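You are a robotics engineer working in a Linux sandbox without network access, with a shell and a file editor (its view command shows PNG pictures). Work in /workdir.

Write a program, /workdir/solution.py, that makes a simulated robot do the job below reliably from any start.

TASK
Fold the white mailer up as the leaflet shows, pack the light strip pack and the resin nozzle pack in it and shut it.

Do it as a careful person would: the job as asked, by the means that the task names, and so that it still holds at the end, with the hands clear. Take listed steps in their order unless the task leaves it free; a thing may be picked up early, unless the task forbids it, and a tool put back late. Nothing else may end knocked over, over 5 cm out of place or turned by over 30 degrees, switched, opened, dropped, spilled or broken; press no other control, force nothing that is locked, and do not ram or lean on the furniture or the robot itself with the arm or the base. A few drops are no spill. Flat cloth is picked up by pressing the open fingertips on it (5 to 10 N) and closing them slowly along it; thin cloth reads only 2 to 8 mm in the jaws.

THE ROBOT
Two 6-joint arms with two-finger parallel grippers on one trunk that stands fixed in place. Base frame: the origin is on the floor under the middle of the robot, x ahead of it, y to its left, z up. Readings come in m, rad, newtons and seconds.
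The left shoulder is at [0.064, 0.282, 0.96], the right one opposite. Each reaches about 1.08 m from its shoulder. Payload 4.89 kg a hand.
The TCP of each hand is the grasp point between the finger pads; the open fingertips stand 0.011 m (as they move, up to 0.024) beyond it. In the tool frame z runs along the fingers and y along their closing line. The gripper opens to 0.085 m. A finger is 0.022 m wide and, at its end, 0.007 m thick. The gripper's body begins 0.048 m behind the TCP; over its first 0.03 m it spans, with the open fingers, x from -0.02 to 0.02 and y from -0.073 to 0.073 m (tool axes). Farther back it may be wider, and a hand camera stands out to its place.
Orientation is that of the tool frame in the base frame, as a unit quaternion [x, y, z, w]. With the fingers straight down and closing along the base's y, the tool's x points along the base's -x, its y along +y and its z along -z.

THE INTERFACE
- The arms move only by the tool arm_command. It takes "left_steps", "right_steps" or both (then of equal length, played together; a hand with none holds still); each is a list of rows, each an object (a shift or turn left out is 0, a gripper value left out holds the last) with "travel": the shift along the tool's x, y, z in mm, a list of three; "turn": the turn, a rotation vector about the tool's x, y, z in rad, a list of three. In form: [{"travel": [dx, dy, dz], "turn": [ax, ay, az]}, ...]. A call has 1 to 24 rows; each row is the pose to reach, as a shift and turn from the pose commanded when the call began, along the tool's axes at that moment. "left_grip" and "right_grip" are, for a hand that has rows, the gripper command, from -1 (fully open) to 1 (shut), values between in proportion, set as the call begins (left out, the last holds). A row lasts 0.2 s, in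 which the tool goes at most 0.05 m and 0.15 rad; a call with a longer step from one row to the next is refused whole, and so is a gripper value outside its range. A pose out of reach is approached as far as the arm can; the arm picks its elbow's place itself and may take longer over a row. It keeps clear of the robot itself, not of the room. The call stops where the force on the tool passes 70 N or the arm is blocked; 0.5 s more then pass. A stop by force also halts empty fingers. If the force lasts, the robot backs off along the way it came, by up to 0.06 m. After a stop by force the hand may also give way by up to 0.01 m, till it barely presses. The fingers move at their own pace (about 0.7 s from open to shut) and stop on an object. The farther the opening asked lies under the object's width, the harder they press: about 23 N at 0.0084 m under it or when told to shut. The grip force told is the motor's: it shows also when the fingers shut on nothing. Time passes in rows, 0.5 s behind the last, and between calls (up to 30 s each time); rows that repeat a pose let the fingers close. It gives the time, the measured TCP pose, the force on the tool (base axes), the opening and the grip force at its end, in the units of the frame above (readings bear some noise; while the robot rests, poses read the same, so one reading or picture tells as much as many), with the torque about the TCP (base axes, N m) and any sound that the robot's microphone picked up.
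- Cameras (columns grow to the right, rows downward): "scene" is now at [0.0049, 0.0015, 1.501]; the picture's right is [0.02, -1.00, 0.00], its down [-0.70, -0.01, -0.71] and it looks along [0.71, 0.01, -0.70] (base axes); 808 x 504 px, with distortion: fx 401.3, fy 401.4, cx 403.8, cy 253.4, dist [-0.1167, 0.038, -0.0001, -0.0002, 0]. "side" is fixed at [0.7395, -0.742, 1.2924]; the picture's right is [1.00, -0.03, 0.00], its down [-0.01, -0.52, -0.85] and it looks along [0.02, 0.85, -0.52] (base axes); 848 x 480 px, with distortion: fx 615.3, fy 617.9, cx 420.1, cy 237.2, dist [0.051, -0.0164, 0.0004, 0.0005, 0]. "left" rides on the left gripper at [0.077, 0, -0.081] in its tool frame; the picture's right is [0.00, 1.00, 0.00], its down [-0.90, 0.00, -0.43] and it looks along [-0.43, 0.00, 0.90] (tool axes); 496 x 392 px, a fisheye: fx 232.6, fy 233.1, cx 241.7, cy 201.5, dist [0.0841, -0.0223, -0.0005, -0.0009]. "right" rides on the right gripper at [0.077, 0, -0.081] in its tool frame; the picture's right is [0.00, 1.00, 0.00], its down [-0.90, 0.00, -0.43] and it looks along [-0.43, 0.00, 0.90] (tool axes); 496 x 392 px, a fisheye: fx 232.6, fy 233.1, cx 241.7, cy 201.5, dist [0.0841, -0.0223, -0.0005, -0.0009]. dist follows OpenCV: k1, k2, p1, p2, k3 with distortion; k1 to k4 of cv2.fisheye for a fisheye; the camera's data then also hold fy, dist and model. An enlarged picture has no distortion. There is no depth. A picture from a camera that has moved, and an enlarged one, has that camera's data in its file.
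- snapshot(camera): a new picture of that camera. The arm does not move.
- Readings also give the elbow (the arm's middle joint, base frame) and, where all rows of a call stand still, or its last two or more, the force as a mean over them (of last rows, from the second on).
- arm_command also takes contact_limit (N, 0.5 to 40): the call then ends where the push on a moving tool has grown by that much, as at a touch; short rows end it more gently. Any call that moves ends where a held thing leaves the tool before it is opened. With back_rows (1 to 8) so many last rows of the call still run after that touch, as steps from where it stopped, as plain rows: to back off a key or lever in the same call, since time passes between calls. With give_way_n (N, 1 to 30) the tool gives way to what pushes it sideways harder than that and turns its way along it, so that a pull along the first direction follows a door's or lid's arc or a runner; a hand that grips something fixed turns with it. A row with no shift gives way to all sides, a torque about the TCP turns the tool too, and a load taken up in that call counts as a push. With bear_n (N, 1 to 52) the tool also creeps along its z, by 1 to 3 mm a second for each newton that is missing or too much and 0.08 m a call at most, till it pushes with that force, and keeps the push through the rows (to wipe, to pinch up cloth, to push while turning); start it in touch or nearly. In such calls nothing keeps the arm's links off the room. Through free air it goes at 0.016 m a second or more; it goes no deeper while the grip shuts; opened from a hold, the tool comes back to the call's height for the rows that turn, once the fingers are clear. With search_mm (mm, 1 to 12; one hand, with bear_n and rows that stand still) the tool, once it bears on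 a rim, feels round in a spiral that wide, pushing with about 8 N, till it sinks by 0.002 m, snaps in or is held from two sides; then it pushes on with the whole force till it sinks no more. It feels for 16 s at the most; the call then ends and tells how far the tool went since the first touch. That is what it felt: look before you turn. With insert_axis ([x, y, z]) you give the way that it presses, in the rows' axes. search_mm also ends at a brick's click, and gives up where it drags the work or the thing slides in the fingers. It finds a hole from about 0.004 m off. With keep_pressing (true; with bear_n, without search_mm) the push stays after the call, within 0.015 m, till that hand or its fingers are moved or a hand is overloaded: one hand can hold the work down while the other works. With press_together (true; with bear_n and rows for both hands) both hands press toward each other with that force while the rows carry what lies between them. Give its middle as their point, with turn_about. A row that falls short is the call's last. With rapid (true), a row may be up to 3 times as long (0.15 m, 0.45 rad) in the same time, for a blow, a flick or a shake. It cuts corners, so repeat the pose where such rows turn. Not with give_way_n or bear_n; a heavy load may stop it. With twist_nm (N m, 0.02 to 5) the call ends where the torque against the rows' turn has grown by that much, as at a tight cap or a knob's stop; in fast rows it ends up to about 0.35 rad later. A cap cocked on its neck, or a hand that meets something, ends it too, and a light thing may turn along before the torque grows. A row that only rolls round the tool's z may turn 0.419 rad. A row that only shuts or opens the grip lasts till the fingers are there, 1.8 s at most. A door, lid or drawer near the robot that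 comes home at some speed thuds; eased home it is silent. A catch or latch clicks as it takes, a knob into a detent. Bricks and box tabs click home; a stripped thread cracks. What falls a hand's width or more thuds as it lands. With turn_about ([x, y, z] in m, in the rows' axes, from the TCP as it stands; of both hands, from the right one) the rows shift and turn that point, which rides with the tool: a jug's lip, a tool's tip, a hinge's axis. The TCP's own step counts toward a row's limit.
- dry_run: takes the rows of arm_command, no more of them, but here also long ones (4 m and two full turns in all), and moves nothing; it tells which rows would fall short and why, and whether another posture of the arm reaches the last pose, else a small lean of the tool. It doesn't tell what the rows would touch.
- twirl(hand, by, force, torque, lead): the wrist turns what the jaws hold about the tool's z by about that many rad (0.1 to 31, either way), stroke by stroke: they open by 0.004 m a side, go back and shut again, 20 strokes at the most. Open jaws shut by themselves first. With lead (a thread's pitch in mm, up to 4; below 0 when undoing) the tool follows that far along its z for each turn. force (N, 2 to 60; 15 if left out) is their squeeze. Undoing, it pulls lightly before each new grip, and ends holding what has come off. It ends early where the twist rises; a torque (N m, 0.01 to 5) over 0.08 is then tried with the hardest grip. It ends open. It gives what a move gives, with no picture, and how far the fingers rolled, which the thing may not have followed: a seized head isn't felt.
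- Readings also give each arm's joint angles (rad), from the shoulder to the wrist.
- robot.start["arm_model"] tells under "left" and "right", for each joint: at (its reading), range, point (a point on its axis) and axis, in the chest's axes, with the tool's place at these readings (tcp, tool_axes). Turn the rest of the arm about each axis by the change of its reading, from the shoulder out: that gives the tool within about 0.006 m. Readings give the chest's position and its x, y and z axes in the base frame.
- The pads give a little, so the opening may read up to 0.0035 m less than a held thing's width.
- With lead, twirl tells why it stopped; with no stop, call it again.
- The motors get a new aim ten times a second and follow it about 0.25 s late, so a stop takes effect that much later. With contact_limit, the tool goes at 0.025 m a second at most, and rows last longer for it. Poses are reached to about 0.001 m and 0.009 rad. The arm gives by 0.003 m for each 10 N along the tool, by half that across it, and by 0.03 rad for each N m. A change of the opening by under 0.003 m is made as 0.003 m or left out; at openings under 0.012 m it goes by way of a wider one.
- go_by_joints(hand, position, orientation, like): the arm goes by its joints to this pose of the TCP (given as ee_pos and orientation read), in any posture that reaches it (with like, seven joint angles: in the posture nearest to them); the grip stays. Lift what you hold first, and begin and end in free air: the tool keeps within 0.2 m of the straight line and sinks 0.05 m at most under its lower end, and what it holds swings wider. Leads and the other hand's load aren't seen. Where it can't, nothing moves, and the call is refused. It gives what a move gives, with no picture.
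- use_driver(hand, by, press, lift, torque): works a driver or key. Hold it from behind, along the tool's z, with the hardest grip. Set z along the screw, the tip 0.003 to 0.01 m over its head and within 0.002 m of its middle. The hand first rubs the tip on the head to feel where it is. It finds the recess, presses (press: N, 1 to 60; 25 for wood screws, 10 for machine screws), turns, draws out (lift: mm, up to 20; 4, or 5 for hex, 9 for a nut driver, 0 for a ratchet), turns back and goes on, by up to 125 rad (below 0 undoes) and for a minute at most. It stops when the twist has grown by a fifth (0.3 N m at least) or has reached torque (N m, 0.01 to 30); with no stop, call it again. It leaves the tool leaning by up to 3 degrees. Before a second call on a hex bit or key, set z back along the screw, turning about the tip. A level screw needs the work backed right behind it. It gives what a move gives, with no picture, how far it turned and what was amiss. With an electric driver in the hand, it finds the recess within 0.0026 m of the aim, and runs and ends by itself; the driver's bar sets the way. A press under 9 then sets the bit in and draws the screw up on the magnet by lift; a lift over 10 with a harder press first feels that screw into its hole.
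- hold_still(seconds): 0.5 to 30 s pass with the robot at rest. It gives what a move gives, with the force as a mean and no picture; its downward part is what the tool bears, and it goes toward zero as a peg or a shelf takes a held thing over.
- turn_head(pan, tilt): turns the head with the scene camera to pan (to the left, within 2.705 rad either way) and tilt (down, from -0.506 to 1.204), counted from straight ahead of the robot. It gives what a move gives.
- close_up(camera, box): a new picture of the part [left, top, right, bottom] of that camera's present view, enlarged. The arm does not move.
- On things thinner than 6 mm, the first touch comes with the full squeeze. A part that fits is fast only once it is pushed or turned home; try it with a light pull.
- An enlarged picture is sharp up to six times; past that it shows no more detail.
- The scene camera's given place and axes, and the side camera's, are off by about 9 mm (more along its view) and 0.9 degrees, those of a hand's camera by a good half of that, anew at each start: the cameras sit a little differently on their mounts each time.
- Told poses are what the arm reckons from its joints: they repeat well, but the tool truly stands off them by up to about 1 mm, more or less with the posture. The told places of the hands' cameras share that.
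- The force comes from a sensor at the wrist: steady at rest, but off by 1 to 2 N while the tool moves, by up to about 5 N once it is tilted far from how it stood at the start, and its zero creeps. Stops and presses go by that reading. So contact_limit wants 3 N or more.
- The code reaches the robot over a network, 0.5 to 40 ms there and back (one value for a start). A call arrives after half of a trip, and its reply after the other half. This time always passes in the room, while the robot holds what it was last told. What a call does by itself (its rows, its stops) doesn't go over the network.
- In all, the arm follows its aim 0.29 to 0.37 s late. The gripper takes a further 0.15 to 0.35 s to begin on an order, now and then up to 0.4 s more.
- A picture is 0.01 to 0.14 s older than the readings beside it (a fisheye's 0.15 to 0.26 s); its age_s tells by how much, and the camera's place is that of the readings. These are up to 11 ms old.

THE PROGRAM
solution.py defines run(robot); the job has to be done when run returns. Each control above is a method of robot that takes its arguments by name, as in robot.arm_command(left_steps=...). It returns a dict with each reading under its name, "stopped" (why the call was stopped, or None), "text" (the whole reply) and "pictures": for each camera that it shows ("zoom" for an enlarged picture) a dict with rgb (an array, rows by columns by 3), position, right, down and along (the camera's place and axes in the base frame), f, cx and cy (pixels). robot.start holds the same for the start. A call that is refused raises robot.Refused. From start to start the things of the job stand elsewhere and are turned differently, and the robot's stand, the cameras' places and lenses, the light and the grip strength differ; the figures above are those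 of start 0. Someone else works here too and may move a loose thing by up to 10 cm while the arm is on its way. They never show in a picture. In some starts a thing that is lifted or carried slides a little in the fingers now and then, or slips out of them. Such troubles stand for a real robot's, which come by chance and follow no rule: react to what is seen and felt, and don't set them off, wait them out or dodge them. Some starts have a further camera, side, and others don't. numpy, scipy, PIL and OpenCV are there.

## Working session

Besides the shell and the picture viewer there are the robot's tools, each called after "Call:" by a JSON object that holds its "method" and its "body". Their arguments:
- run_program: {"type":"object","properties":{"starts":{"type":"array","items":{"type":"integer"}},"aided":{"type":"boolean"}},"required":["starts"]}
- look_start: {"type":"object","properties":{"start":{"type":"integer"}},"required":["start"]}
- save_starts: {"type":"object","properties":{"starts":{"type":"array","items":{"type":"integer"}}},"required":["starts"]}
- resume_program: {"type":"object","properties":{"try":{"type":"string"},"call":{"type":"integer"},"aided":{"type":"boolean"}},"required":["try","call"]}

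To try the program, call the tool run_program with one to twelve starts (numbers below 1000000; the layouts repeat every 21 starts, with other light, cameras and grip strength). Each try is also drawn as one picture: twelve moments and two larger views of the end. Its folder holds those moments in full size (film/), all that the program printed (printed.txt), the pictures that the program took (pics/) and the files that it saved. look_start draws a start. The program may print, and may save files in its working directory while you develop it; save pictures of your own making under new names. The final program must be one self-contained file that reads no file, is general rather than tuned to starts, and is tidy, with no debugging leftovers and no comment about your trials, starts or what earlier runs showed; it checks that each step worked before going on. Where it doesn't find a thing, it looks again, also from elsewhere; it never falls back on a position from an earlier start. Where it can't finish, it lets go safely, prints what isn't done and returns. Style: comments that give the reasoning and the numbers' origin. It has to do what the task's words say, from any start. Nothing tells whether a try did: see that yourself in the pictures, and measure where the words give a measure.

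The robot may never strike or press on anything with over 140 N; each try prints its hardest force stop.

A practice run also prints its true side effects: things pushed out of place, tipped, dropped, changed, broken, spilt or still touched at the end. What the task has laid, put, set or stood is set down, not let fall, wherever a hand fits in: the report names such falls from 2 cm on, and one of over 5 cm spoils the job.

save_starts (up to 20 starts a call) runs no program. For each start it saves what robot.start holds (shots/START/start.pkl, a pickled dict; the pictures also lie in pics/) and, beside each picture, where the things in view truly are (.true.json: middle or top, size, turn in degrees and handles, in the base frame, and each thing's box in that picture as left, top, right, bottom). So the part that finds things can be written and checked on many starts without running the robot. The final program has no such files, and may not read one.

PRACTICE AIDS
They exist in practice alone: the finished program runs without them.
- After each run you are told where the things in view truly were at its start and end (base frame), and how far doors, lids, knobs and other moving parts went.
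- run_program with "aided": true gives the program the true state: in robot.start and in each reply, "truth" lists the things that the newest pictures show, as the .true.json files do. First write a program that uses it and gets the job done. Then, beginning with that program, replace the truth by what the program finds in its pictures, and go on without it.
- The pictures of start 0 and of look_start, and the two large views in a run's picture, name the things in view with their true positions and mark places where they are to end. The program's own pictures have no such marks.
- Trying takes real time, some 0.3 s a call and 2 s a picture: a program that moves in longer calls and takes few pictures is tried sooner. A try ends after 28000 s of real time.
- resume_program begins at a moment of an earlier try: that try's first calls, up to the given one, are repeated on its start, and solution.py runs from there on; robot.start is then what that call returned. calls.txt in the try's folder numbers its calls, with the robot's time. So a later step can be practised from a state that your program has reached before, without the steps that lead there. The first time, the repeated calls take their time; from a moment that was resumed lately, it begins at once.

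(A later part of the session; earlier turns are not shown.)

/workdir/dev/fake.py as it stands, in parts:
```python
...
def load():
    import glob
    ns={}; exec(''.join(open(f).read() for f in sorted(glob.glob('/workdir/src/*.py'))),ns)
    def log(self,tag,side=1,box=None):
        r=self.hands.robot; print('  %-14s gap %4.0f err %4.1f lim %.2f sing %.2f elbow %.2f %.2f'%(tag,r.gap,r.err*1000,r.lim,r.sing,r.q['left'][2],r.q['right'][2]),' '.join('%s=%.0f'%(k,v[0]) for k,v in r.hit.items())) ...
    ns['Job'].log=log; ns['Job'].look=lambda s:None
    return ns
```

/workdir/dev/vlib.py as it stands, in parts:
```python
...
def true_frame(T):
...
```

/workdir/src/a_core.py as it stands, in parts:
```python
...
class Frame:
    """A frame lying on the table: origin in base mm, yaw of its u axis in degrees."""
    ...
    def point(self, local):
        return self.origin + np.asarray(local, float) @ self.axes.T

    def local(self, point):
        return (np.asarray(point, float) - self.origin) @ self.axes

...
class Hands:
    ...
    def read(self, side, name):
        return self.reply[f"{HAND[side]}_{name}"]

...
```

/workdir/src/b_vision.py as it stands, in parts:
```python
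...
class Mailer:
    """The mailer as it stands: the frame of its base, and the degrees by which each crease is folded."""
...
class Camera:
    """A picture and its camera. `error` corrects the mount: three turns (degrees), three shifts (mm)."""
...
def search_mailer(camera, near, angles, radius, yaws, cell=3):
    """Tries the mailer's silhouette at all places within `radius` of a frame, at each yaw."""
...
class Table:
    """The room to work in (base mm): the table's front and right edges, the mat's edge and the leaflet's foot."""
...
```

View /workdir/pics/leaf.png

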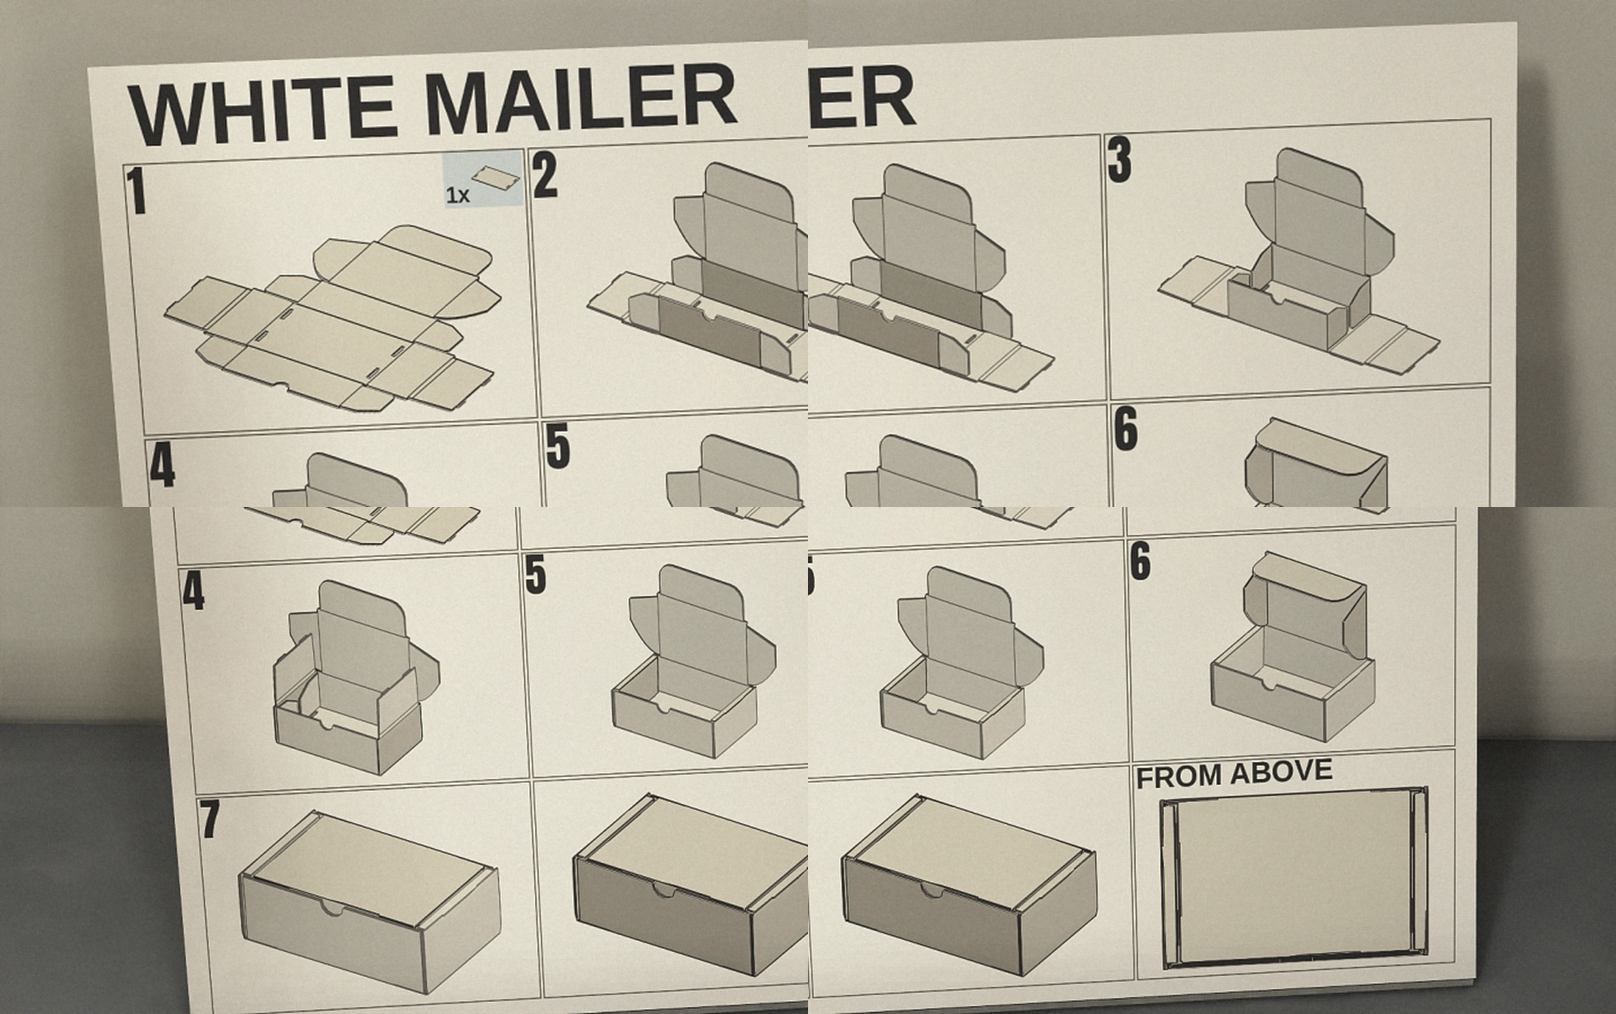

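View /workdir/pics/tops.png

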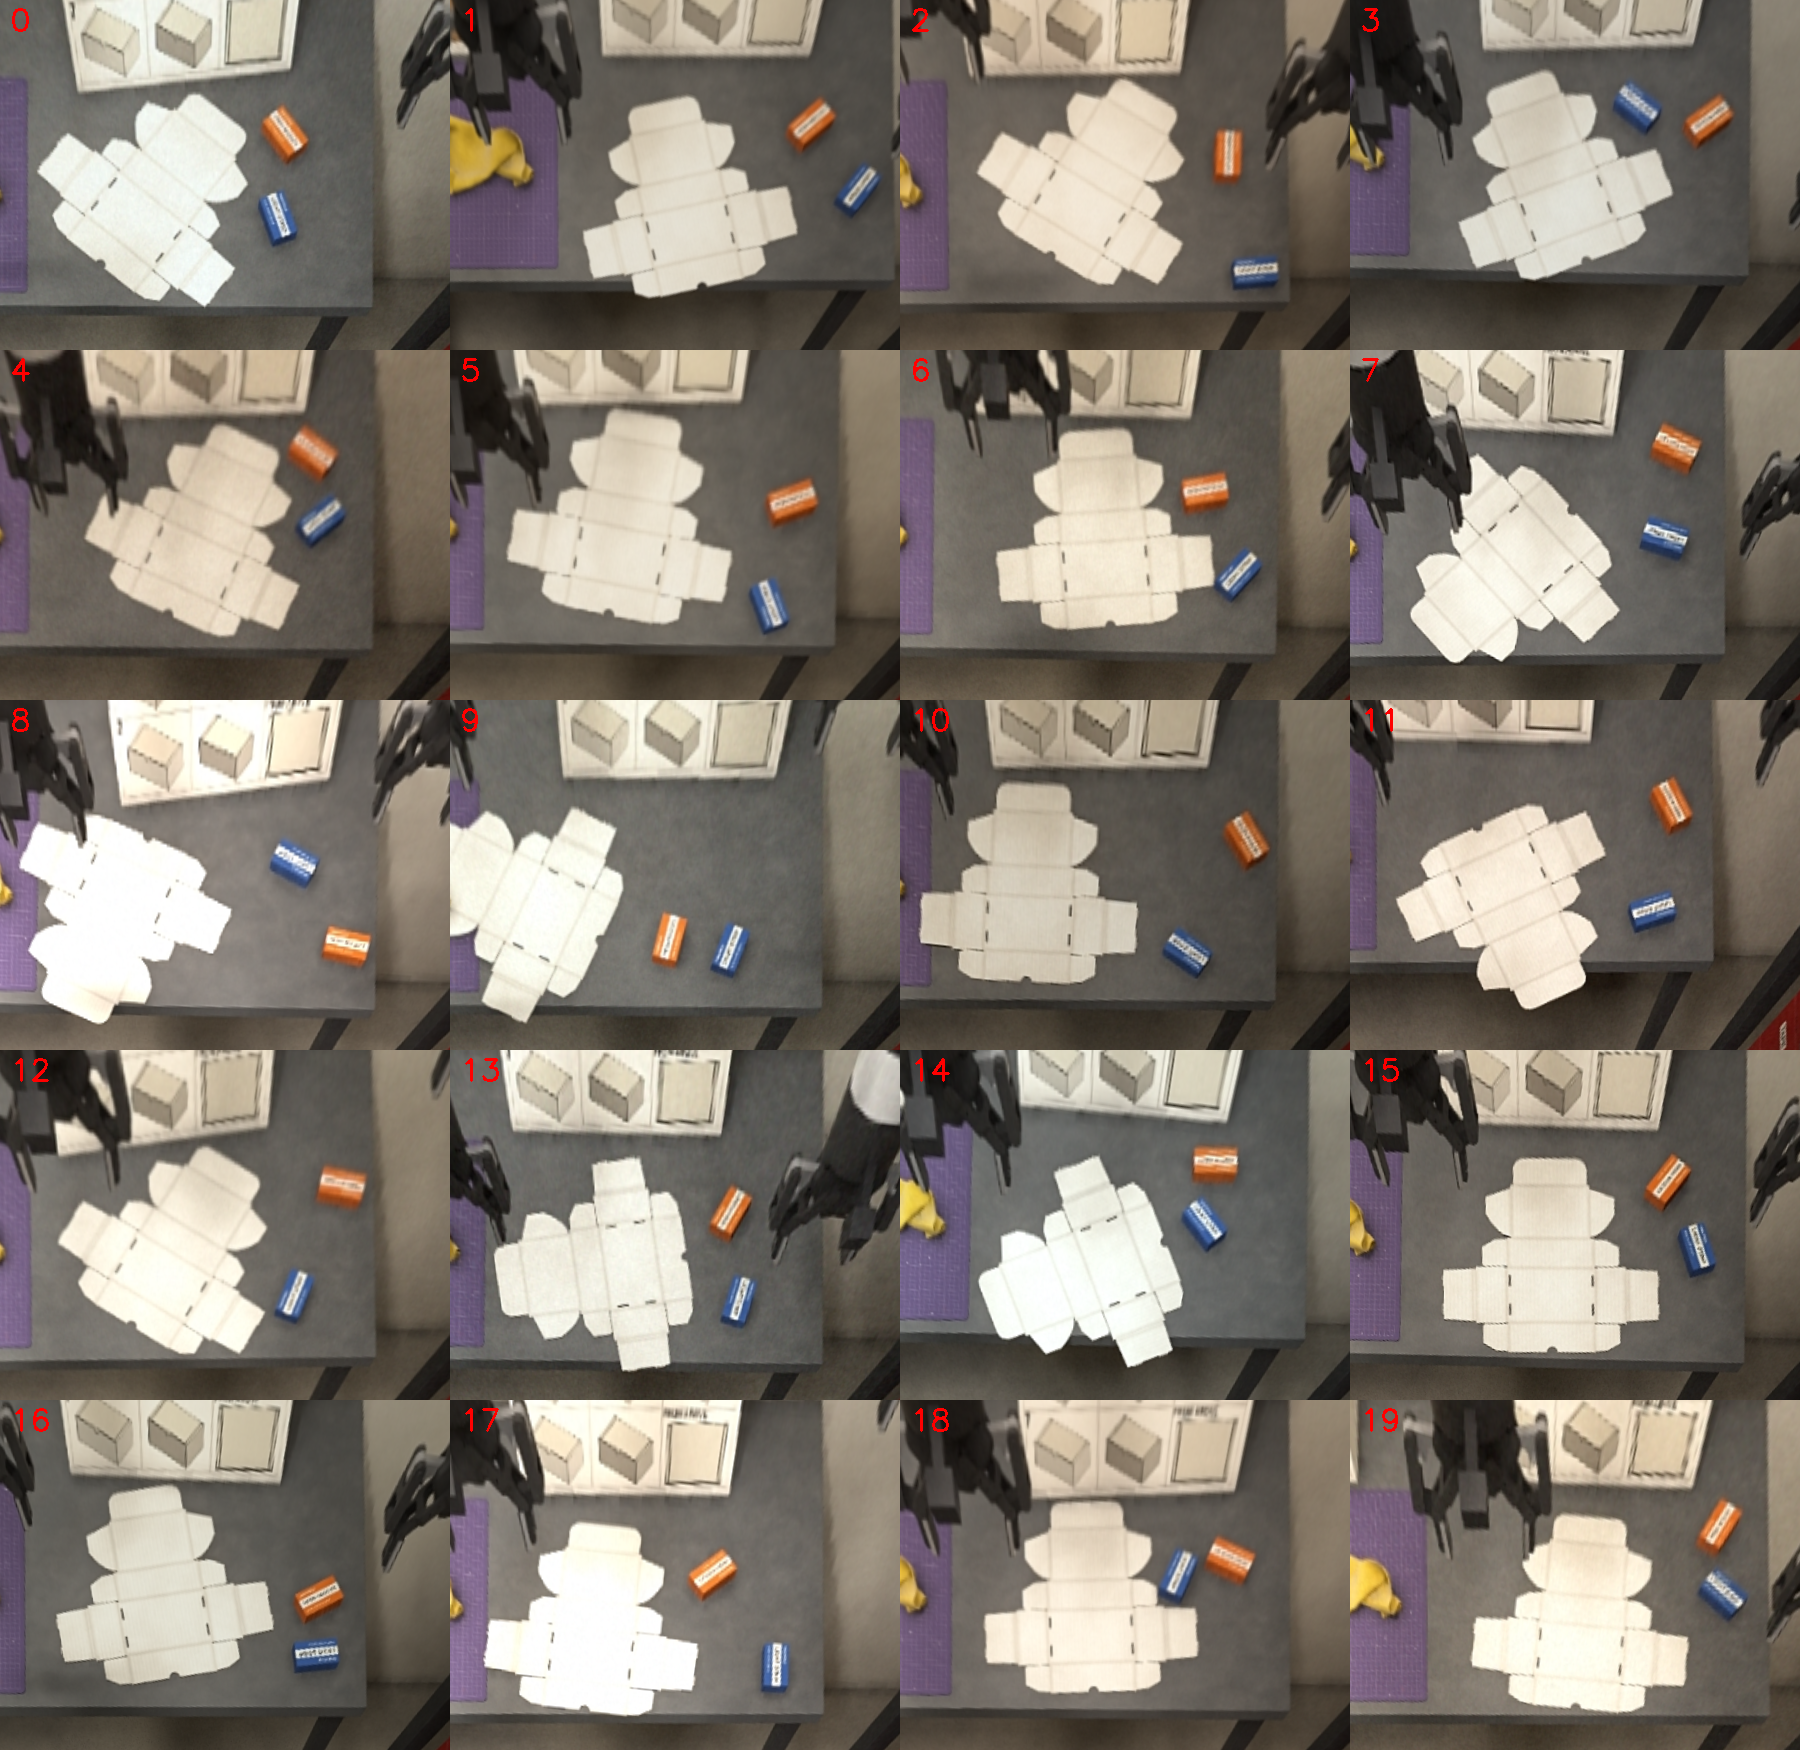

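```bash
cd /workdir; cat runs/036_start18/pics/445_zoom.json; echo; cat runs/036_start18/pics/446_scene.json; echo; cat shots/0/pics/000_right.json; echo; python3 - <<'E'
import pickle
for s in range(20):
    d=pickle.load(open(f'shots/{s}/start.pkl','rb'))
    print(s,d['head pan, tilt'],d['left_ee_pos'],d['right_ee_pos'],list(d['pictures']))
print([k for k in d])
E
for r in 017 020 021 022 031 032; do echo == $r; cat runs/${r}_start18/printed.txt | cut -c1-170; done
```

```text
{"position": [0.0036, -0.0063, 1.4999], "right": [-0.07, -0.9975, 0.0], "down": [-0.7061, 0.0496, -0.7064], "along": [0.7046, -0.0495, -0.7079], "f": 1513.4, "cx": 485.9, "cy": 266.5, "age_s": 0.044}
{"position": [0.0036, -0.0063, 1.4999], "right": [-0.07, -0.9975, 0.0], "down": [-0.7061, 0.0496, -0.7063], "along": [0.7046, -0.0494, -0.7079], "f": 393.7, "cx": 403.8, "cy": 253.4, "fy": 393.8, "dist": [-0.1167, 0.038, -0.0001, -0.0002, 0], "model": "radial", "age_s": 0.041}
{"position": [0.5817, -0.3583, 1.061], "right": [0.0005, 1.0, -0.0009], "down": [0.9038, -0.0, 0.4279], "along": [0.4279, -0.001, -0.9038], "f": 232.6, "cx": 241.7, "cy": 201.5, "fy": 233.1, "dist": [0.0841, -0.0223, -0.0005, -0.0009], "model": "fisheye", "age_s": 0.172}
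0 [0.017, 0.775] [0.6843, 0.3066, 1.0524] [0.6585, -0.358, 0.9795] ['scene', 'right', 'left', 'side']
1 [-0.286, 0.74] [0.5498, 0.1088, 1.0588] [0.599, -0.4209, 1.0007] ['scene', 'right', 'left', 'side']
2 [-0.25, 0.777] [0.6622, 0.146, 1.0183] [0.5576, -0.3211, 1.0124] ['scene', 'right', 'left', 'side']
3 [-0.19, 0.744] [0.5411, 0.1464, 1.0251] [0.4973, -0.4081, 0.9963] ['scene', 'right', 'left', 'side']
4 [-0.124, 0.747] [0.5946, 0.1241, 0.9761] [0.6376, -0.4577, 1.0408] ['scene', 'right', 'left', 'side']
5 [-0.063, 0.801] [0.5867, 0.1713, 0.985] [0.5103, -0.3632, 1.0654] ['scene', 'right', 'left', 'side']
6 [-0.178, 0.754] [0.6421, 0.0769, 1.0069] [0.5182, -0.3458, 1.0528] ['scene', 'right', 'left', 'side']
7 [-0.211, 0.775] [0.5467, 0.1245, 1.0155] [0.5587, -0.3617, 0.9656] ['scene', 'right', 'left', 'side']
8 [-0.068, 0.784] [0.6315, 0.1798, 0.9836] [0.6673, -0.3196, 0.9872] ['scene', 'right', 'left', 'side']
9 [0.059, 0.806] [0.6235, 0.2335, 1.0442] [0.7066, -0.2909, 1.02] ['scene', 'right', 'left', 'side']
10 [-0.117, 0.764] [0.6167, 0.2013, 1.0145] [0.4657, -0.7424, 1.0336] ['scene', 'right', 'left', 'side']
11 [-0.04, 0.744] [0.684, 0.2163, 0.9992] [0.6738, -0.3677, 1.0249] ['scene', 'right', 'left', 'side']
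12 [-0.117, 0.768] [0.549, 0.1126, 1.0616] [0.687, -0.3675, 1.0387] ['scene', 'right', 'left', 'side']
13 [-0.122, 0.775] [0.5906, 0.2222, 0.9638] [0.5438, -0.2545, 0.9906] ['scene', 'right', 'left', 'side']
14 [-0.138, 0.747] [0.5433, 0.1389, 1.0705] [0.615, -0.4227, 1.0466] ['scene', 'right', 'left', 'side']
15 [-0.288, 0.775] [0.5927, 0.1104, 1.0202] [0.5715, -0.3583, 1.0064] ['scene', 'right', 'left', 'side']
16 [-0.188, 0.785] [0.6631, 0.2353, 0.9728] [0.5767, -0.3423, 1.002] ['scene', 'right', 'left', 'side']
17 [-0.105, 0.789] [0.5386, 0.1548, 1.0697] [0.6837, -0.3506, 1.0671] ['scene', 'right', 'left', 'side']
18 [-0.07, 0.787] [0.5497, 0.1089, 1.0471] [0.6686, -0.4264, 1.0461] ['scene', 'right', 'left', 'side']
19 [-0.283, 0.75] [0.5603, 0.0291, 1.0437] [0.4994, -0.3826, 1.003] ['scene', 'right', 'left', 'side']
['stopped', 'text', 'time_s', 'left_ee_pos', 'left_orientation', 'left_ft_force', 'left_ft_torque', 'left_grip_width', 'left_grip_force', 'left_joint angles', 'left_elbow', 'right_ee_pos', 'right_orientation', 'right_ft_force', 'right_ft_torque', 'right_grip_width', 'right_grip_force', 'right_joint angles', 'right_elbow', 'chest position', 'chest axes', 'head pan, tilt', 'pictures', 'arm_model']
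== 017
dragged: tip [ 0.3 49.7 28.5] e [0. 0. 0.] F [ 0.1 -0.3 -1. ] w85.2 box [ 4 10  2] 0 t0 
dragged: tip [ 0.3 50.4 25.8] e [0. 0. 0.] F [-0.2 -0.2 -0.9] w85.2 box [0 1 2] 0 t0 
base up: tip [ 33.7   4.5 136.8] e [-0.5 -0.4  0.4] F [ 1.5 -4.6 -3.4] w0.0 box [ 1 39 54] 1 t71 front=8 back=71 Lbe=-3 Lout=3 Rout=2
base rests: tip [  38.7 -127.6   46.5] e [-0.4  0.3  0.1] F [ 1.1 -1.5 -1.5] w0.0 box [ 1 10 29] 1 t30 back=30 front=1 Lout=4
back creased: tip [84.4 15.   2. ] e [-0.6  0.   0. ] F [ 3.5 -7.9 31.4] w85.5 box [1 2 1] 1 t0 back=8 front=1
front over: tip [ 28.7 -26.1  28. ] e [-0.6  0.2  2.3] F [ 0.4 -1.6  5.1] w0.0 box [ 0 11  1] -4 t0 front=134 back=8
front dwell: tip [ 28.7 -26.   27.9] e [-0.6  0.2  2.2] F [ 0.4 -1.7  4.9] w0.0 box [ 0 11  1] -4 t0 front=134 back=8
front rests: tip [ 36.6 -82.8  32.3] e [-0.   0.8 -0.7] F [-0.6  0.2  1. ] w0.0 box [ 0 11  1] -4 t0 front=80 back=8
behind tuck: tip [ 48.8 223.   70.5] e [-0.9  0.2  0.9] F [ 1.9 -2.3  0.2] w0.0 box [ 0 -2  2] 0 t0 back=9 front=80
back over: tip [-5.7 25.2 28.8] e [-0.6 -0.1  0.6] F [ 1.5 -2.1  1.4] w0.0 box [ 0 -2  2] 0 t0 back=9 front=80
back dwell: tip [-5.7 25.2 28.8] e [-0.6 -0.1  0.6] F [ 1.5 -2.1  1.4] w0.0 box [ 0 -2  2] 0 t0 back=9 front=80
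back rests: tip [ 50.8 124.1 139.8] e [-0.3 -0.1  0.3] F [ 1.2 -3.7  1.3] w0.0 box [ 0 -2  2] 0 t0 back=9
== 020
base up: tip [ 34.6   3.2 140.1] e [ 0.3 -0.8 -0.2] F [ 1.3 -4.7 -3.2] w0.0 box [ 1 38 53] 1 t72 back=72 front=6 Lout=1
base rests: tip [  39.4 -136.1   35. ] e [ 0.1 -0.1 -0.5] F [ 1.1 -0.5 -0.3] w0.0 box [ 1  9 31] 0 t33 front=1 Lout=1 back=32
back creased: tip [32.2 23.6  2. ] e [ 0.1 -0.4  0. ] F [ 1.8 -7.  25. ] w63.2 box [ 1 -1  1] 0 t0 back=31 front=1
front 120: tip [ 29.  -43.1  42.4] e [-0.   0.5  1.5] F [ 1.  -3.8  0.5] w0.0 box [0 1 1] 0 t0 front=117 back=31
front over: tip [ 28.4 -25.3  30.1] e [0.5 0.  3.7] F [ 5.3 -7.1  7.4] w0.0 box [0 2 1] 0 t0 front=142 back=31 Lfe=-15 Rfe=-15
front rests: tip [ 36.6 -84.9  30.4] e [-0.2  1.2  0.7] F [-0.5  0.2  1.1] w0.0 box [0 2 1] 0 t0 back=31 front=85 Lfe=-6 Rfe=-6
held: tip [181.6  14.4   2.7] e [-0.5  2.6  0. ] F [ 0.5 -3.  24.8] w52.4 box [0 0 2] 0 t0 Lfe=-6 Rfe=-6
behind tuck: tip [ 53.1 233.4  40.7] e [-1.   0.8  0.6] F [ 1.6 -3.1  0.6] w0.0 box [0 0 2] 0 t0 Lfe=-6 back=31 front=85
back 57: tip [ 52.2 156.3 126.9] e [-0.2  0.9  0.5] F [ 1.8 -2.3  0.5] w0.0 box [0 0 4] 0 t1 Lout=1 lid=4 Lfe=-6 back=56 front=85
back 96: tip [ 45.2  52.4 146.2] e [-0.   1.3  0.1] F [ 2.8 -1.2  3. ] w0.0 box [0 0 6] 0 t3 Lout=3 lid=6 Lfe=-6 back=93
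back over: tip [ 3.  29.9 46.7] e [ 9.4  4.9 17.9] F [33.8 -2.5 39.1] w0.0 box [-10  20   2] 4 t0 lid=-29 back=148 Lbe=-24 front=85 Lfe=-6 Rbe=-24 tuck=-11
back rests: tip [ 52.3 143.2 132.9] e [-0.1  0.9  0.4] F [ 0.5 -3.2  2.2] w0.0 box [-10  20   2] 4 t0 Lbe=-44 Lfe=-6 tuck=-1 lid=-20 Rbe=-44 back=96
== 021
held: tip [182.2  12.9   2.8] e [-0.  1.  0.] F [ 0.5 -3.1 24.7] w52.4 box [0 0 2] 0 t0 Lfe=-6 Rfe=-6
back 130: tip [45.2 20.5 57.8] e [ 0.3 -1.1 -0.5] F [ 1.6 -1.6  4.6] w0.0 box [0 0 2] 0 t0 lid=3 back=129 Lfe=-6 Rfe=-6
back over: tip [44.8  6.7 43.4] e [0.2 0.9 2.7] F [ 0.   4.  11.6] w0.0 box [ 0 -1  1] 0 t0 Rbe=-12 back=143 lid=10 Lbe=-12 Rfe=-6 front=85 Lfe=-6
back rests: tip [ 47.2 112.3 143.7] e [-0.7 -2.1  0.3] F [ 0.4 -1.7  3.4] w0.0 box [ 0 -1  2] 0 t0 Lbe=-8 lid=2 Lfe=-6 Rbe=-8 back=86 front=85
ear 40: tip [121.2  39.2  11.4] e [ 0.3 -0.4 -0.1] F [ 0.7 -0.2  2. ] w0.0 box [0 0 2] 0 t0 Rbe=39 Lbe=-8 Lfe=-6 Rfe=-6
ear 90: tip [93.4 17.2 10.2] e [ 0.8 -1.1 -0.3] F [ 2.1 -3.1  1.5] w0.0 box [0 0 2] 0 t0 Rbe=89 Rfe=-6 Lbe=-8 Lfe=-6 back=88
ear over: tip [64.1 18.7 11. ] e [ 0.4 -1.1 -0.2] F [ 1.9 -2.3  0.1] w0.0 box [0 1 2] 0 t0 Rbe=135 Rfe=-6 back=84 Lbe=-8 front=85 Lfe=-6
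ear rests: tip [162.3  28.1  50.3] e [ 0.2 -1.  -0.1] F [ 0.9 -3.5  1.6] w0.0 box [0 1 2] 0 t0 Lbe=-8 Rbe=79 Lfe=-6 Rfe=-6
ear 40: tip [124.9 -39.   10. ] e [ 0.8 -0.8 -0. ] F [ 2.  -3.3 -0.2] w0.0 box [0 1 2] 0 t0 Rfe=38 Lbe=-8 Rbe=79 Lfe=-6 front=85
ear 90: tip [ 94.2 -13.3   9. ] e [ 0.5 -0.3 -0.6] F [ 2.1 -2.8  0.3] w0.0 box [0 1 2] 0 t0 Rfe=89 Rbe=79 Lbe=-8 Lfe=-6 front=86
ear over: tip [ 65.4 -19.9   8.4] e [ 0.7 -0.7 -0.6] F [ 1.7 -0.6  1.4] w0.0 box [0 1 2] 0 t0 Rfe=138 Rbe=79 front=81 Lbe=-8 Lfe=-6 back=82
ear rests: tip [164.4 -27.7  49.4] e [ 0.4 -1.  -0.5] F [ 0.6 -1.7  0.1] w0.0 box [0 1 2] 0 t0 Lbe=-8 Rfe=80 Lfe=-6 Rbe=79
ear 40: tip [121.1  38.6  12.1] e [ 0.4 -1.   0.5] F [2.8 1.7 0.4] w0.0 box [0 0 2] 0 t0 Lbe=40 Rbe=79 Lfe=-6 Rfe=80
ear 90: tip [92.3 17.4  9.7] e [-0.2 -0.7 -0.9] F [2.3 0.3 1.2] w0.0 box [0 0 2] 0 t0 Lbe=91 Lfe=-6 Rbe=79 Rfe=80 back=88
ear over: tip [63.9 18.3 10.4] e [ 0.4 -1.3 -0.8] F [ 0.9 -0.1  0.8] w0.0 box [0 0 2] 0 t0 Lbe=135 Lfe=-6 back=84 Rbe=79 front=81 Rfe=80
ear rests: tip [161.9  28.1  49.6] e [-0.1 -0.8 -0.9] F [1.3 0.1 0.4] w0.0 box [0 0 2] 0 t0 Lbe=79 Rbe=79 Rfe=80 Lfe=-6
ear 40: tip [124.3 -39.   10. ] e [ 0.3 -0.7 -0. ] F [ 0.7 -1.5  0.3] w0.0 box [0 1 2] 0 t0 Lfe=37 Lbe=79 Rbe=79 Rfe=80 front=85
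ear 90: tip [ 94.  -13.7   9.5] e [ 0.4 -0.7 -0.1] F [ 2.1 -0.4  0.2] w0.0 box [0 1 2] 0 t0 Lfe=91 Lbe=79 Rbe=79 Rfe=80 front=86
ear over: tip [ 65.4 -19.4   9.5] e [ 1.  -0.2  0.4] F [ 2.   0.8 -0.1] w0.0 box [0 1 2] 0 t0 Lfe=139 Lbe=79 front=82 Rbe=79 back=83 Rfe=80
ear rests: tip [164.  -27.2  49.5] e [ 0.2 -0.4 -0.4] F [0.2 0.1 0.6] w0.0 box [0 1 2] 0 t0 Lfe=81 Rbe=79 Rfe=80 Lbe=79
ears done: tip [212.4  11.  137.1] e [ 0.2  0.1 -0.5] F [-0.2 -1.3  0.1] w50.1 box [0 1 2] -1 t0 Lfe=81 Lbe=79 Rbe=79 front=82 Rfe=80
== 022
side 50: tip [154.1 -25.5  55.3] e [ 0.2 -0.3  0.3] F [ 2.4 -2.2 -2.3] w0.0 box [0 3 1] 2 t0 Lfe=81 Rin=5 Lbe=79 Rtop=6 front=82 Rfe=80 back=82 Rout=48 Rbe=79
side up: tip [ 94.4 -16.4  87.3] e [ 0.3 -0.6 -0.2] F [ 3.2 -2.5 -1.6] w0.0 box [-1  4  1] 3 t0 Lfe=81 Rin=3 Lbe=79 Rtop=5 Rfe=90 front=80 Rout=90 back=80 Rbe=90
side rests: tip [208.4 -82.2  36. ] e [-0.1  0.   0.4] F [ 0.3 -2.2 -1.8] w0.0 box [-1  4  1] 3 t0 Lfe=81 Lbe=79 front=80 back=80 lid=1 Rin=1 Rtop=1 Rfe=80
roll 90: tip [106.4  -7.2  80.9] e [-0.2  0.9 -0.2] F [ 1.8 -2.   1.3] w40.0 box [0 0 1] 0 t0 Rin=2 Lfe=81 Rtop=3 Lbe=79 Rout=88 front=80 Rfe=89 Rbe=89 back=78
roll 135: tip [81.7 -7.1 76.3] e [-0.   0.9  0.5] F [ 2.7 -2.3  3.3] w40.0 box [0 0 1] 0 t0 Rin=13 Rtop=26 Lfe=81 Lbe=79 Rout=92 Rfe=99 front=80 Rbe=98 back=78
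roll 180: tip [72.4 -7.2 58.8] e [-0.2  0.8  0.6] F [ 2.  -1.9  4.2] w40.0 box [0 0 1] 0 t0 Rtop=64 Rin=18 Lfe=81 Rout=91 Rfe=95 Lbe=79 Rbe=96 front=80 back=79
roll 210: tip [70.5 -7.1 43.6] e [-0.3  0.8  1. ] F [ 1.3 -1.7  3.7] w40.0 box [0 0 1] 0 t0 Rtop=70 Rin=44 Rout=91 Rfe=96 Lfe=81 Rbe=98 Lbe=79 front=80 back=79
roll 225: tip [69.6 -6.9 31.4] e [-0.1  1.   1.1] F [ 1.8 -0.9  4.8] w40.4 box [0 0 1] 0 t0 Rtop=69 Rin=61 Rout=91 Rfe=96 Lfe=81 Rbe=97 Lbe=79 front=80 back=79
holder off: tip [69.3 -7.1 30.7] e [-0.3  0.9  0.4] F [ 1.4 -1.2  3.2] w40.4 box [0 0 1] 0 t0 Rtop=70 Rin=63 Rout=91 Rfe=95 Rbe=96 front=80 back=79 lid=1 Lfe=81 Lbe=79
down: tip [69.6 -7.3 13.4] e [ 0.1  0.8 -0.7] F [ 0.  -0.2  1.4] w40.4 box [-1  0  2] 0 t0 Rin=79 Rout=89 Rtop=68 Rfe=90 Rbe=90 front=80 back=80 lid=1 Lfe=81 Lbe=79
pinched: tip [84.3 -7.8 11.9] e [-0.3  0.3  0.2] F [ 0.1 -0.2  2.9] w9.2 box [-1 -1  2] 0 t0 Rin=112 Rout=90 Rtop=67 Rfe=90 Rbe=90 front=81 back=80 lid=1 Lfe=81 Lbe=79
opened: tip [84.3 -7.8 12.4] e [-0.3  0.3  0.2] F [-0.5 -0.2  1.2] w25.6 box [ 7 -1  2] 0 t0 Rin=102 Rout=89 Rtop=60 Rfe=89 Rbe=89 front=81 back=81 lid=1 Lfe=81 Lbe=79
side done: tip [ 84.4  -8.2 101.4] e [-0.2 -0.2 -0.8] F [ 0.   0.3 -0.6] w25.6 box [ 12 -23  67] 5 t46 Rfe=89 Rin=101 Rout=89 Rtop=59 Rbe=89 front=80 back=80 Lfe=81 Lout=
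Traceback (most recent call last):
  File "solution.py", line 413, in run
    j.raise_side(side); j.look()
    ~~~~~~~~~~~~^^^^^^
  File "solution.py", line 333, in raise_side
    self.reach_under(side, 178, -50)
    ~~~~~~~~~~~~~~~~^^^^^^^^^^^^^^^^
  File "solution.py", line 228, in reach_under
    self.travel(side, touching(np.array([u, edge - 20, -24]), Z, axes), 0)
    ~~~~~~~~~~~^^^^^^^^^^^^^^^^^^^^^^^^^^^^^^^^^^^^^^^^^^^^^^^^^^^^^^^^^^^
  File "solution.py", line 210, in travel
    self.go(side, lifted[1], pose, opening=opening)
    ~~~~~~~^^^^^^^^^^^^^^^^^^^^^^^^^^^^^^^^^^^^^^^^
  File "solution.py", line 195, in go
    return self.hands.move({side: way}, None if opening is None else {side: opening}, **options)
           ~~~~~~~~~~~~~~~^^^^^^^^^^^^^^^^^^^^^^^^^^^^^^^^^^^^^^^^^^^^^^^^^^^^^^^^^^^^^^^^^^^^^^
  File "solution.py", line 178, in move
    raise Trouble(f"a hand was stopped ({why})")
<run_path>.Trouble: a hand was stopped (out of reach)
== 031
start: t=349 [86 18 13] F [10 -3 24] w9 box [0 0 1] 0 t0 Rin=110 Rout=90 Lfe=91 Rtop=70 Rfe=90 Lbe=92 front=91 back=91 Rwing=7
w 11.5: t=352 [85 17 12] F [10 -3 24] w11 box [0 0 2] 0 t0 Rin=107 Rtop=72
11.2 0.0 71.7 107.3 89.8
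w 10.5: t=355 [85 18 12] F [ 9 -2 23] w11 box [0 0 1] 0 t0 
11.2 0.0 72.0 107.0 89.7
    ['heard: click, click']
w 9.5: t=358 [85 17 11] F [ 7 -1 23] w10 box [0 0 1] 0 t0 Rin=97 Rtop=83
10.4 5.6 82.9 97.0 89.6
opened: t=360 [84 17 11] F [ 4 -2 20] w36 box [0 0 2] 0 t0 Rin=93 Rtop=87
up: t=362 [83 16 27] F [ 0 -1 -2] w36 box [1 0 1] 0 t0 Rtop=86
== 032
lid back: t=370 [ 46  85 132] F [ 1 -4  0] w0 box [0 0 1] 0 t0 Lfe=91 Lbe=91 Rwing=7 lid=-31 front=91 back=91 Rtop=86
lid rests: t=371 [ 50  17 135] F [ 1 -2 -1] w0 box [0 0 2] 0 t0 lid=-15
side 50: t=400 [154 -26  50] F [1 0 0] w0 box [0 3 1] -2 t0 Rin=93 Rout=90 Rfe=90 Lin=6 Rbe=90 Ltop=7 front=89 back=88 Lout=46 Lfe=85 Lbe=84
side up: t=407 [ 94 -17  83] F [3 0 0] w0 box [0 5 1] -3 t0 Ltop=8 Lfe=90 Lout=90 Lbe=90
side rests: t=411 [207 -83  32] F [0 0 1] w0 box [0 5 1] -3 t0 Lin=1 Lfe=85 Ltop=1
roll 90: t=420 [112  18  80] F [1 0 1] w40 box [0 0 1] 0 t0 Ltop=2 Lout=88
roll 135: t=423 [86 18 76] F [3 1 2] w40 box [0 0 1] 0 t0 Ltop=34 Lin=12 Lout=90 Lfe=90
roll 180: t=425 [75 18 59] F [1 0 3] w40 box [0 0 1] 0 t0 Ltop=80 Lin=11
roll 225: t=428 [70 18 33] F [0 0 4] w41 box [0 0 1] 0 t0 Ltop=99 Lin=34
loose: t=432 [81 17 21] F [-7 -1 10] w18 box [0 0 1] 0 t0 Lin=92 Lout=89 Ltop=77
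bear: t=436 [82 17 15] F [-6 -1 14] w16 box [0 0 1] 0 t0 Lin=99 Ltop=73
w 9.5: t=439 [84 17 14] F [-3  0 16] w12 box [0 0 1] 0 t0 Lin=107 Ltop=70
w 13.0: t=442 [84 17 14] F [-1  0  1] w14 box [0 0 1] 0 t0 Lin=108
w 9.0: t=446 [85 17 14] F [ 0 -2  2] w10 box [0 0 1] 0 t0 Lin=109 Lout=90
w 13.0: t=449 [84 17 14] F [-1  0  1] w13 box [0 0 1] 0 t0 
w 10.0: t=452 [85 17 14] F [ 0 -2  2] w10 box [0 0 1] 0 t0 
w 13.0: t=455 [83 17 14] F [-1  0  1] w14 box [0 0 1] 0 t0 
w 8.5: t=459 [85 18 14] F [ 1  0 -2] w10 box [0 0 1] 0 t0 Lin=104 Ltop=76
carried: t=473 [201 -77 150] F [ 0 -2  1] w20 box [0 0 1] 0 t0 Ltop=78 Lin=101
```

```bash
cd /workdir; grep -h "out of reach\|left the tool" runs/*/calls.log | cut -c1-520 | head -5; cat > /tmp/lay.py <<'E'
exec(open('/workdir/dev/vlib.py').read())
for s in range(20):
    d=pickle.load(open(f'/workdir/shots/{s}/start.pkl','rb')); T=json.load(open(f'/workdir/shots/{s}/pics/000_scene.true.json'))['things']
    f=true_frame(T); cam=Camera(d['pictures']['scene'],np.zeros(6)); 
    g=search_mailer(cam,f,{},40,np.arange(f.yaw-6,f.yaw+7,2))
    t=Table(cam,Mailer(g,{}),g); off=f.origin-g.origin
    front,left,back=t.front+off[0],t.left+off[1],t.back+off[0]
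    W=Frame([front+25,min(0,left-245),730],-90); P=f.point([0,46,0]); sd=1 if P[1]>0 else -1
    out='%2d front %.0f mat %.0f back %.0f P %s r %.0f d %4.0f |'%(s,front,left,back,W.local(P)[:2].round(),np.hypot(P[0]-60,P[1]-420*sd),(-90-f.yaw+180)%360-180)
    for p in T:
        if p['name'].endswith('pack'):
            c=np.array(p['centre'])*1000; r=c[:2]-[60,-420]; a=(p['yaw']-np.degrees(np.arctan2(r[1],r[0]))+90)%180-90
            out+=' %s %s r %.0f a %.0f;'%(p['name'][0],W.local(c)[:2].round(),np.linalg.norm(r),a)
    print(out)
E
python3 /tmp/lay.py
```

```text
t=14.3 [-1] n=3 {} {} e=[[0.0, 0.0, 0.0]] | left joints allow a turn about the tool's z of: [3.491, -2.443] stopped in row 3 (left hand): the held thing left the tool; the commanded pose is now the measured one
t=39.5 [1] n=18 {1: 0} {} e=[[-0.5, -0.4, 49.8]] | right hand out of reach, approached as far as the arm can: row 17 (row 17: the arm would meet the robot's body; short by 0.015 m and 0.0 rad) right joints allow a turn about the tool's z of: [2.443, -3.665]
t=14.3 [-1] n=4 {} {} e=[[0.0, 0.0, 0.0]] | left joints allow a turn about the tool's z of: [3.491, -2.443] stopped in row 4 (left hand): the held thing left the tool; the commanded pose is now the measured one
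t=61.3 [-1] n=4 {} {} e=[[0.0, 0.0, 0.0]] | left joints allow a turn about the tool's z of: [1.745, -4.363] stopped in row 4 (left hand): the held thing left the tool; the commanded pose is now the measured one
t=97.0 [1] n=4 {} {} e=[[0.0, 0.0, 0.0]] | right joints allow a turn about the tool's z of: [2.618, -3.316] stopped in row 4 (right hand): the held thing left the tool; the commanded pose is now the measured one
 0 front 584 mat 291 back 1025 P [-41. 183.] r 824 d   39 | l [207. 145.] r 726 a 3; r [220. 307.] r 879 a 24;
 1 front 637 mat 131 back 1088 P [  9. 117.] r 778 d  -12 | l [355. 150.] r 754 a -34; r [260. 280.] r 883 a -52;
 2 front 587 mat 236 back 1049 P [ 44. 203.] r 839 d   32 | l [365.  27.] r 581 a 89; r [314. 258.] r 816 a -9;
 3 front 636 mat 237 back 1086 P [ 52. 145.] r 828 d  -22 | l [209. 298.] r 922 a 40; r [350. 274.] r 877 a -57;
 4 front 583 mat 290 back 1051 P [ 57. 189.] r 822 d   25 | l [290. 222.] r 781 a -60; r [273. 352.] r 912 a 45;
 5 front 576 mat 299 back 1064 P [-14. 199.] r 844 d   10 | l [266.  55.] r 616 a 7; r [305. 248.] r 797 a -78;
 6 front 584 mat 288 back 1056 P [ 52. 186.] r 822 d   -5 | l [316. 126.] r 683 a -51; r [248. 284.] r 851 a 89;
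 7 front 589 mat 286 back 1039 P [-22. 156.] r 813 d -132 | l [276. 197.] r 765 a 60; r [298. 372.] r 934 a 56;
 8 front 585 mat 290 back 1006 P [-125.  168.] r 776 d -157 | l [229. 259.] r 831 a 49; r [334.  97.] r 653 a 70;
 9 front 581 mat 291 back 1041 P [-188.  179.] r 761 d  -65 | l [212.  87.] r 666 a -39; r [ 92. 106.] r 730 a -42;
10 front 580 mat 290 back 1050 P [-89. 177.] r 794 d    2 | l [221.  70.] r 646 a 37; r [333. 285.] r 835 a 26;
11 front 687 mat 285 back 1133 P [-12. 106.] r 860 d  155 | l [272.  68.] r 735 a -85; r [312. 281.] r 939 a 20;
12 front 587 mat 290 back 1019 P [ -1. 177.] r 841 d   32 | l [235.  91.] r 669 a -39; r [330. 304.] r 861 a 71;
13 front 589 mat 285 back 1046 P [-36. 164.] r 815 d  -99 | l [226.  91.] r 674 a -34; r [208. 268.] r 849 a -43;
14 front 641 mat 231 back 1084 P [ -0. 105.] r 819 d -112 | l [224. 193.] r 819 a 26; r [242. 314.] r 935 a 80;
15 front 591 mat 238 back 1048 P [ 53. 142.] r 785 d   -1 | l [341. 188.] r 747 a 12; r [281. 318.] r 884 a -46;
16 front 587 mat 287 back 1043 P [-12. 191.] r 848 d   -9 | l [293.  74.] r 639 a 85; r [300. 185.] r 747 a -72;
17 front 591 mat 281 back 1032 P [-68. 136.] r 777 d    7 | l [297.  60.] r 628 a -13; r [172. 249.] r 842 a -70;
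18 front 589 mat 237 back 1024 P [ 36. 168.] r 814 d   -2 | l [211. 236.] r 815 a -38; r [314. 268.] r 828 a 59;
19 front 586 mat 188 back 1049 P [ 66. 148.] r 760 d    5 | l [344. 212.] r 763 a 47; r [337. 344.] r 895 a -34;
```

```bash
cd /workdir; for r in 027 028 029 030 031 032 033; do echo == $r; sed -n '/^def run/,$p' runs/${r}_start18/solution.py; done; for r in 028 029 030; do echo == $r; cut -c1-170 runs/${r}_start18/printed.txt; done; tail -n 8 runs/033_start18/calls.log | cut -c1-300
```

```text
== 027
def run(robot):
    j=Job(robot); j.look()
    j.let_go(LEFT)
    j.hold_ears(LEFT); j.look()
    j.roll_side(RIGHT)
== 028
def run(robot):
    j=Job(robot); j.look(); side=RIGHT; axes=attitude(back=-38)
    j.go(side, tips_at((84.7, 18, 24), axes, 13), opening=13, step=4, still=6)
    j.log('loose', side)
    j.go(side, j.here(side, (0, 0, -16)), step=2, contact_limit=10)
    j.log('touch', side)
    j.bear(side, 15, still=8)
    j.log('bear', side)
    j.go(side, opening=0, still=6)
    j.log('pinched', side)
    j.go(side, opening=36, still=4)
    j.log('opened', side)
    j.go(side, j.here(side, (0, 0, 25)), still=4)
    j.log('up', side)
== 029
def run(robot):
    j=Job(robot); j.look(); side=LEFT
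    j.let_go(LEFT)
    j.go(LEFT,opening=36,still=4); j.go(LEFT,j.here(LEFT,(0,0,100)))
    # camera outward and low, looking at the left flap's tabs
    ax=attitude(out=35,spin=90)
    j.travel(LEFT,tips_at((150,20,12),ax,0),0,height=130)
    aim_cam(j,LEFT,'left',(-210,28,1),45)
    # look into the box at the right inner wall's foot
    ax=attitude(out=15,spin=90,back=-10)
    j.travel(LEFT,tips_at((28,-30,66),ax,85),85,height=130)
    aim_cam(j,LEFT,'left',(81,0,5),60)
    aim_cam(j,LEFT,'left',(81,-28,5),30)
== 030
def run(robot):
    j=Job(robot); j.look(); side=LEFT
    j.go(LEFT,opening=36,still=4); j.hands.aim[LEFT]=j.hands.pose(LEFT)
    j.go(LEFT,(j.here(LEFT,(0,0,30))[0],attitude(back=-22)),(j.here(LEFT,(0,0,100))[0],attitude(back=-15)))
    # camera outward and low, looking at the left flap's tabs
    ax=attitude(out=35,spin=90)
    j.travel(LEFT,tips_at((150,20,12),ax,0),0,height=130)
    aim_cam(j,LEFT,'left',(-210,28,1),45)
    # look into the box at the right inner wall's foot
    ax=attitude(out=15,spin=90,back=-10)
    j.travel(LEFT,tips_at((28,-30,66),ax,85),85,height=130)
    aim_cam(j,LEFT,'left',(81,0,5),60)
    aim_cam(j,LEFT,'left',(81,-28,5),30)
== 031
def run(robot):
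    j=Job(robot); j.look(); side=RIGHT; axes=attitude(back=-38)
    j.go(side, j.here(side,(-1.5,0,-4)), still=3); j.log('start')
    for w in (11.5,10.5,9.5):
        j.go(side, opening=w, still=10)
        j.log('w %.1f'%w, side); print(j.hands.opening(side), j.hands.read(side,'grip_force'), j.A['Rtop'], j.A['Rin'], j.A['Rout'])
        if j.A['Rtop']>80: break
    j.go(side, opening=36, still=4)
    j.log('opened', side)
    j.hands.aim[side]=j.hands.pose(side)
    j.go(side, j.here(side, (0, 0, 25)), still=4)
    j.log('up', side)
== 032
def run(robot):
    j=Job(robot); j.look()
    j.lid_back(RIGHT)
    j.unclamp(LEFT); j.go(LEFT,j.here(LEFT,(100,0,20)))
    side=LEFT
    j.hold(-side,45,-8,attitude(out=10,spin=90),20,force=20,height=150); j.look()
    j.raise_side(side); j.look()
    j.roll_side(side)
    j.let_go(RIGHT); j.go(RIGHT,j.here(RIGHT,(0,0,60)),j.here(RIGHT,(130,0,120)))
    j.carry(side,Frame([690,0,730],-90)); j.look(); j.log('carried')
== 033
def run(robot):
    j=Job(robot); j.look()
    side=LEFT
    j.latch(side)
    j.let_go(RIGHT); j.go(RIGHT,j.here(RIGHT,(0,0,60)),j.here(RIGHT,(130,0,120)))
    j.carry(side,Frame([690,0,730],-90)); j.look(); j.log('carried')
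== 028
loose: t=340 [84 17 24] F [-3 -1 -3] w15 box [1 1 1] 1 t0 Rin=100 Rout=89 Rtop=72 Lfe=92 Rbe=90 Rfe=90 Lbe=92 Rwing=7 front=91 back=91
touch: t=342 [84 17 20] F [-2  0 -2] w15 box [1 0 1] 1 t0 Rin=102
bear: t=345 [84 18 13] F [-2 -1 11] w15 box [1 0 1] 0 t0 Rin=103 Rtop=71
pinched: t=348 [87 18 13] F [ 4 -2 15] w9 box [1 0 1] 0 t0 Rin=111 Rtop=69
opened: t=350 [86 17 13] F [ 6 -2 14] w36 box [1 0 1] 0 t0 Rin=110
up: t=352 [85 17 31] F [ 0 -1 -3] w36 box [2 0 2] 0 t0 Rtop=64 Rin=92
== 029
Traceback (most recent call last):
  File "solution.py", line 432, in run
    j.go(LEFT,opening=36,still=4); j.go(LEFT,j.here(LEFT,(0,0,100)))
    ~~~~^^^^^^^^^^^^^^^^^^^^^^^^^
  File "solution.py", line 195, in go
    return self.hands.move({side: way}, None if opening is None else {side: opening}, **options)
           ~~~~~~~~~~~~~~~^^^^^^^^^^^^^^^^^^^^^^^^^^^^^^^^^^^^^^^^^^^^^^^^^^^^^^^^^^^^^^^^^^^^^^
  File "solution.py", line 178, in move
    raise Trouble(f"a hand was stopped ({why})")
<run_path>.Trouble: a hand was stopped (out of reach)
== 030
t=466.2 [-1] n=9 {-1: 13} {'bear_n': 5} e=[[0.1, -0.4, 0.0]] | left joints allow a turn about the tool's z of: [3.316, -2.618]
t=467.7 [1] n=4 {} {} e=[[-2.0, -0.3, -9.0]] | right joints allow a turn about the tool's z of: [4.363, -1.745]
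t=469.6 [1] n=6 {} {} e=[[0.5, -0.5, 0.0]] | right joints allow a turn about the tool's z of: [4.538, -1.396]
t=472.1 [-1] n=5 {-1: 36} {} e=[[-0.1, -0.2, 0.1]] | left joints allow a turn about the tool's z of: [3.316, -2.618]
t=473.8 [-1] n=5 {-1: 0} {} e=[[0.7, 0.3, -2.3]] | left joints allow a turn about the tool's z of: [3.316, -2.618]
t=476.1 [-1] n=8 {} {} e=[[0.3, -0.6, -1.7]] | left joints allow a turn about the tool's z of: [3.316, -2.618]
t=478.2 [-1] n=5 {-1: 36} {} e=[[0.3, -0.7, -1.7]] | left joints allow a turn about the tool's z of: [3.316, -2.618]
t=480.3 [-1] n=7 {} {} e=[[0.4, 0.4, 0.2]] | left joints allow a turn about the tool's z of: [3.316, -2.618]
```

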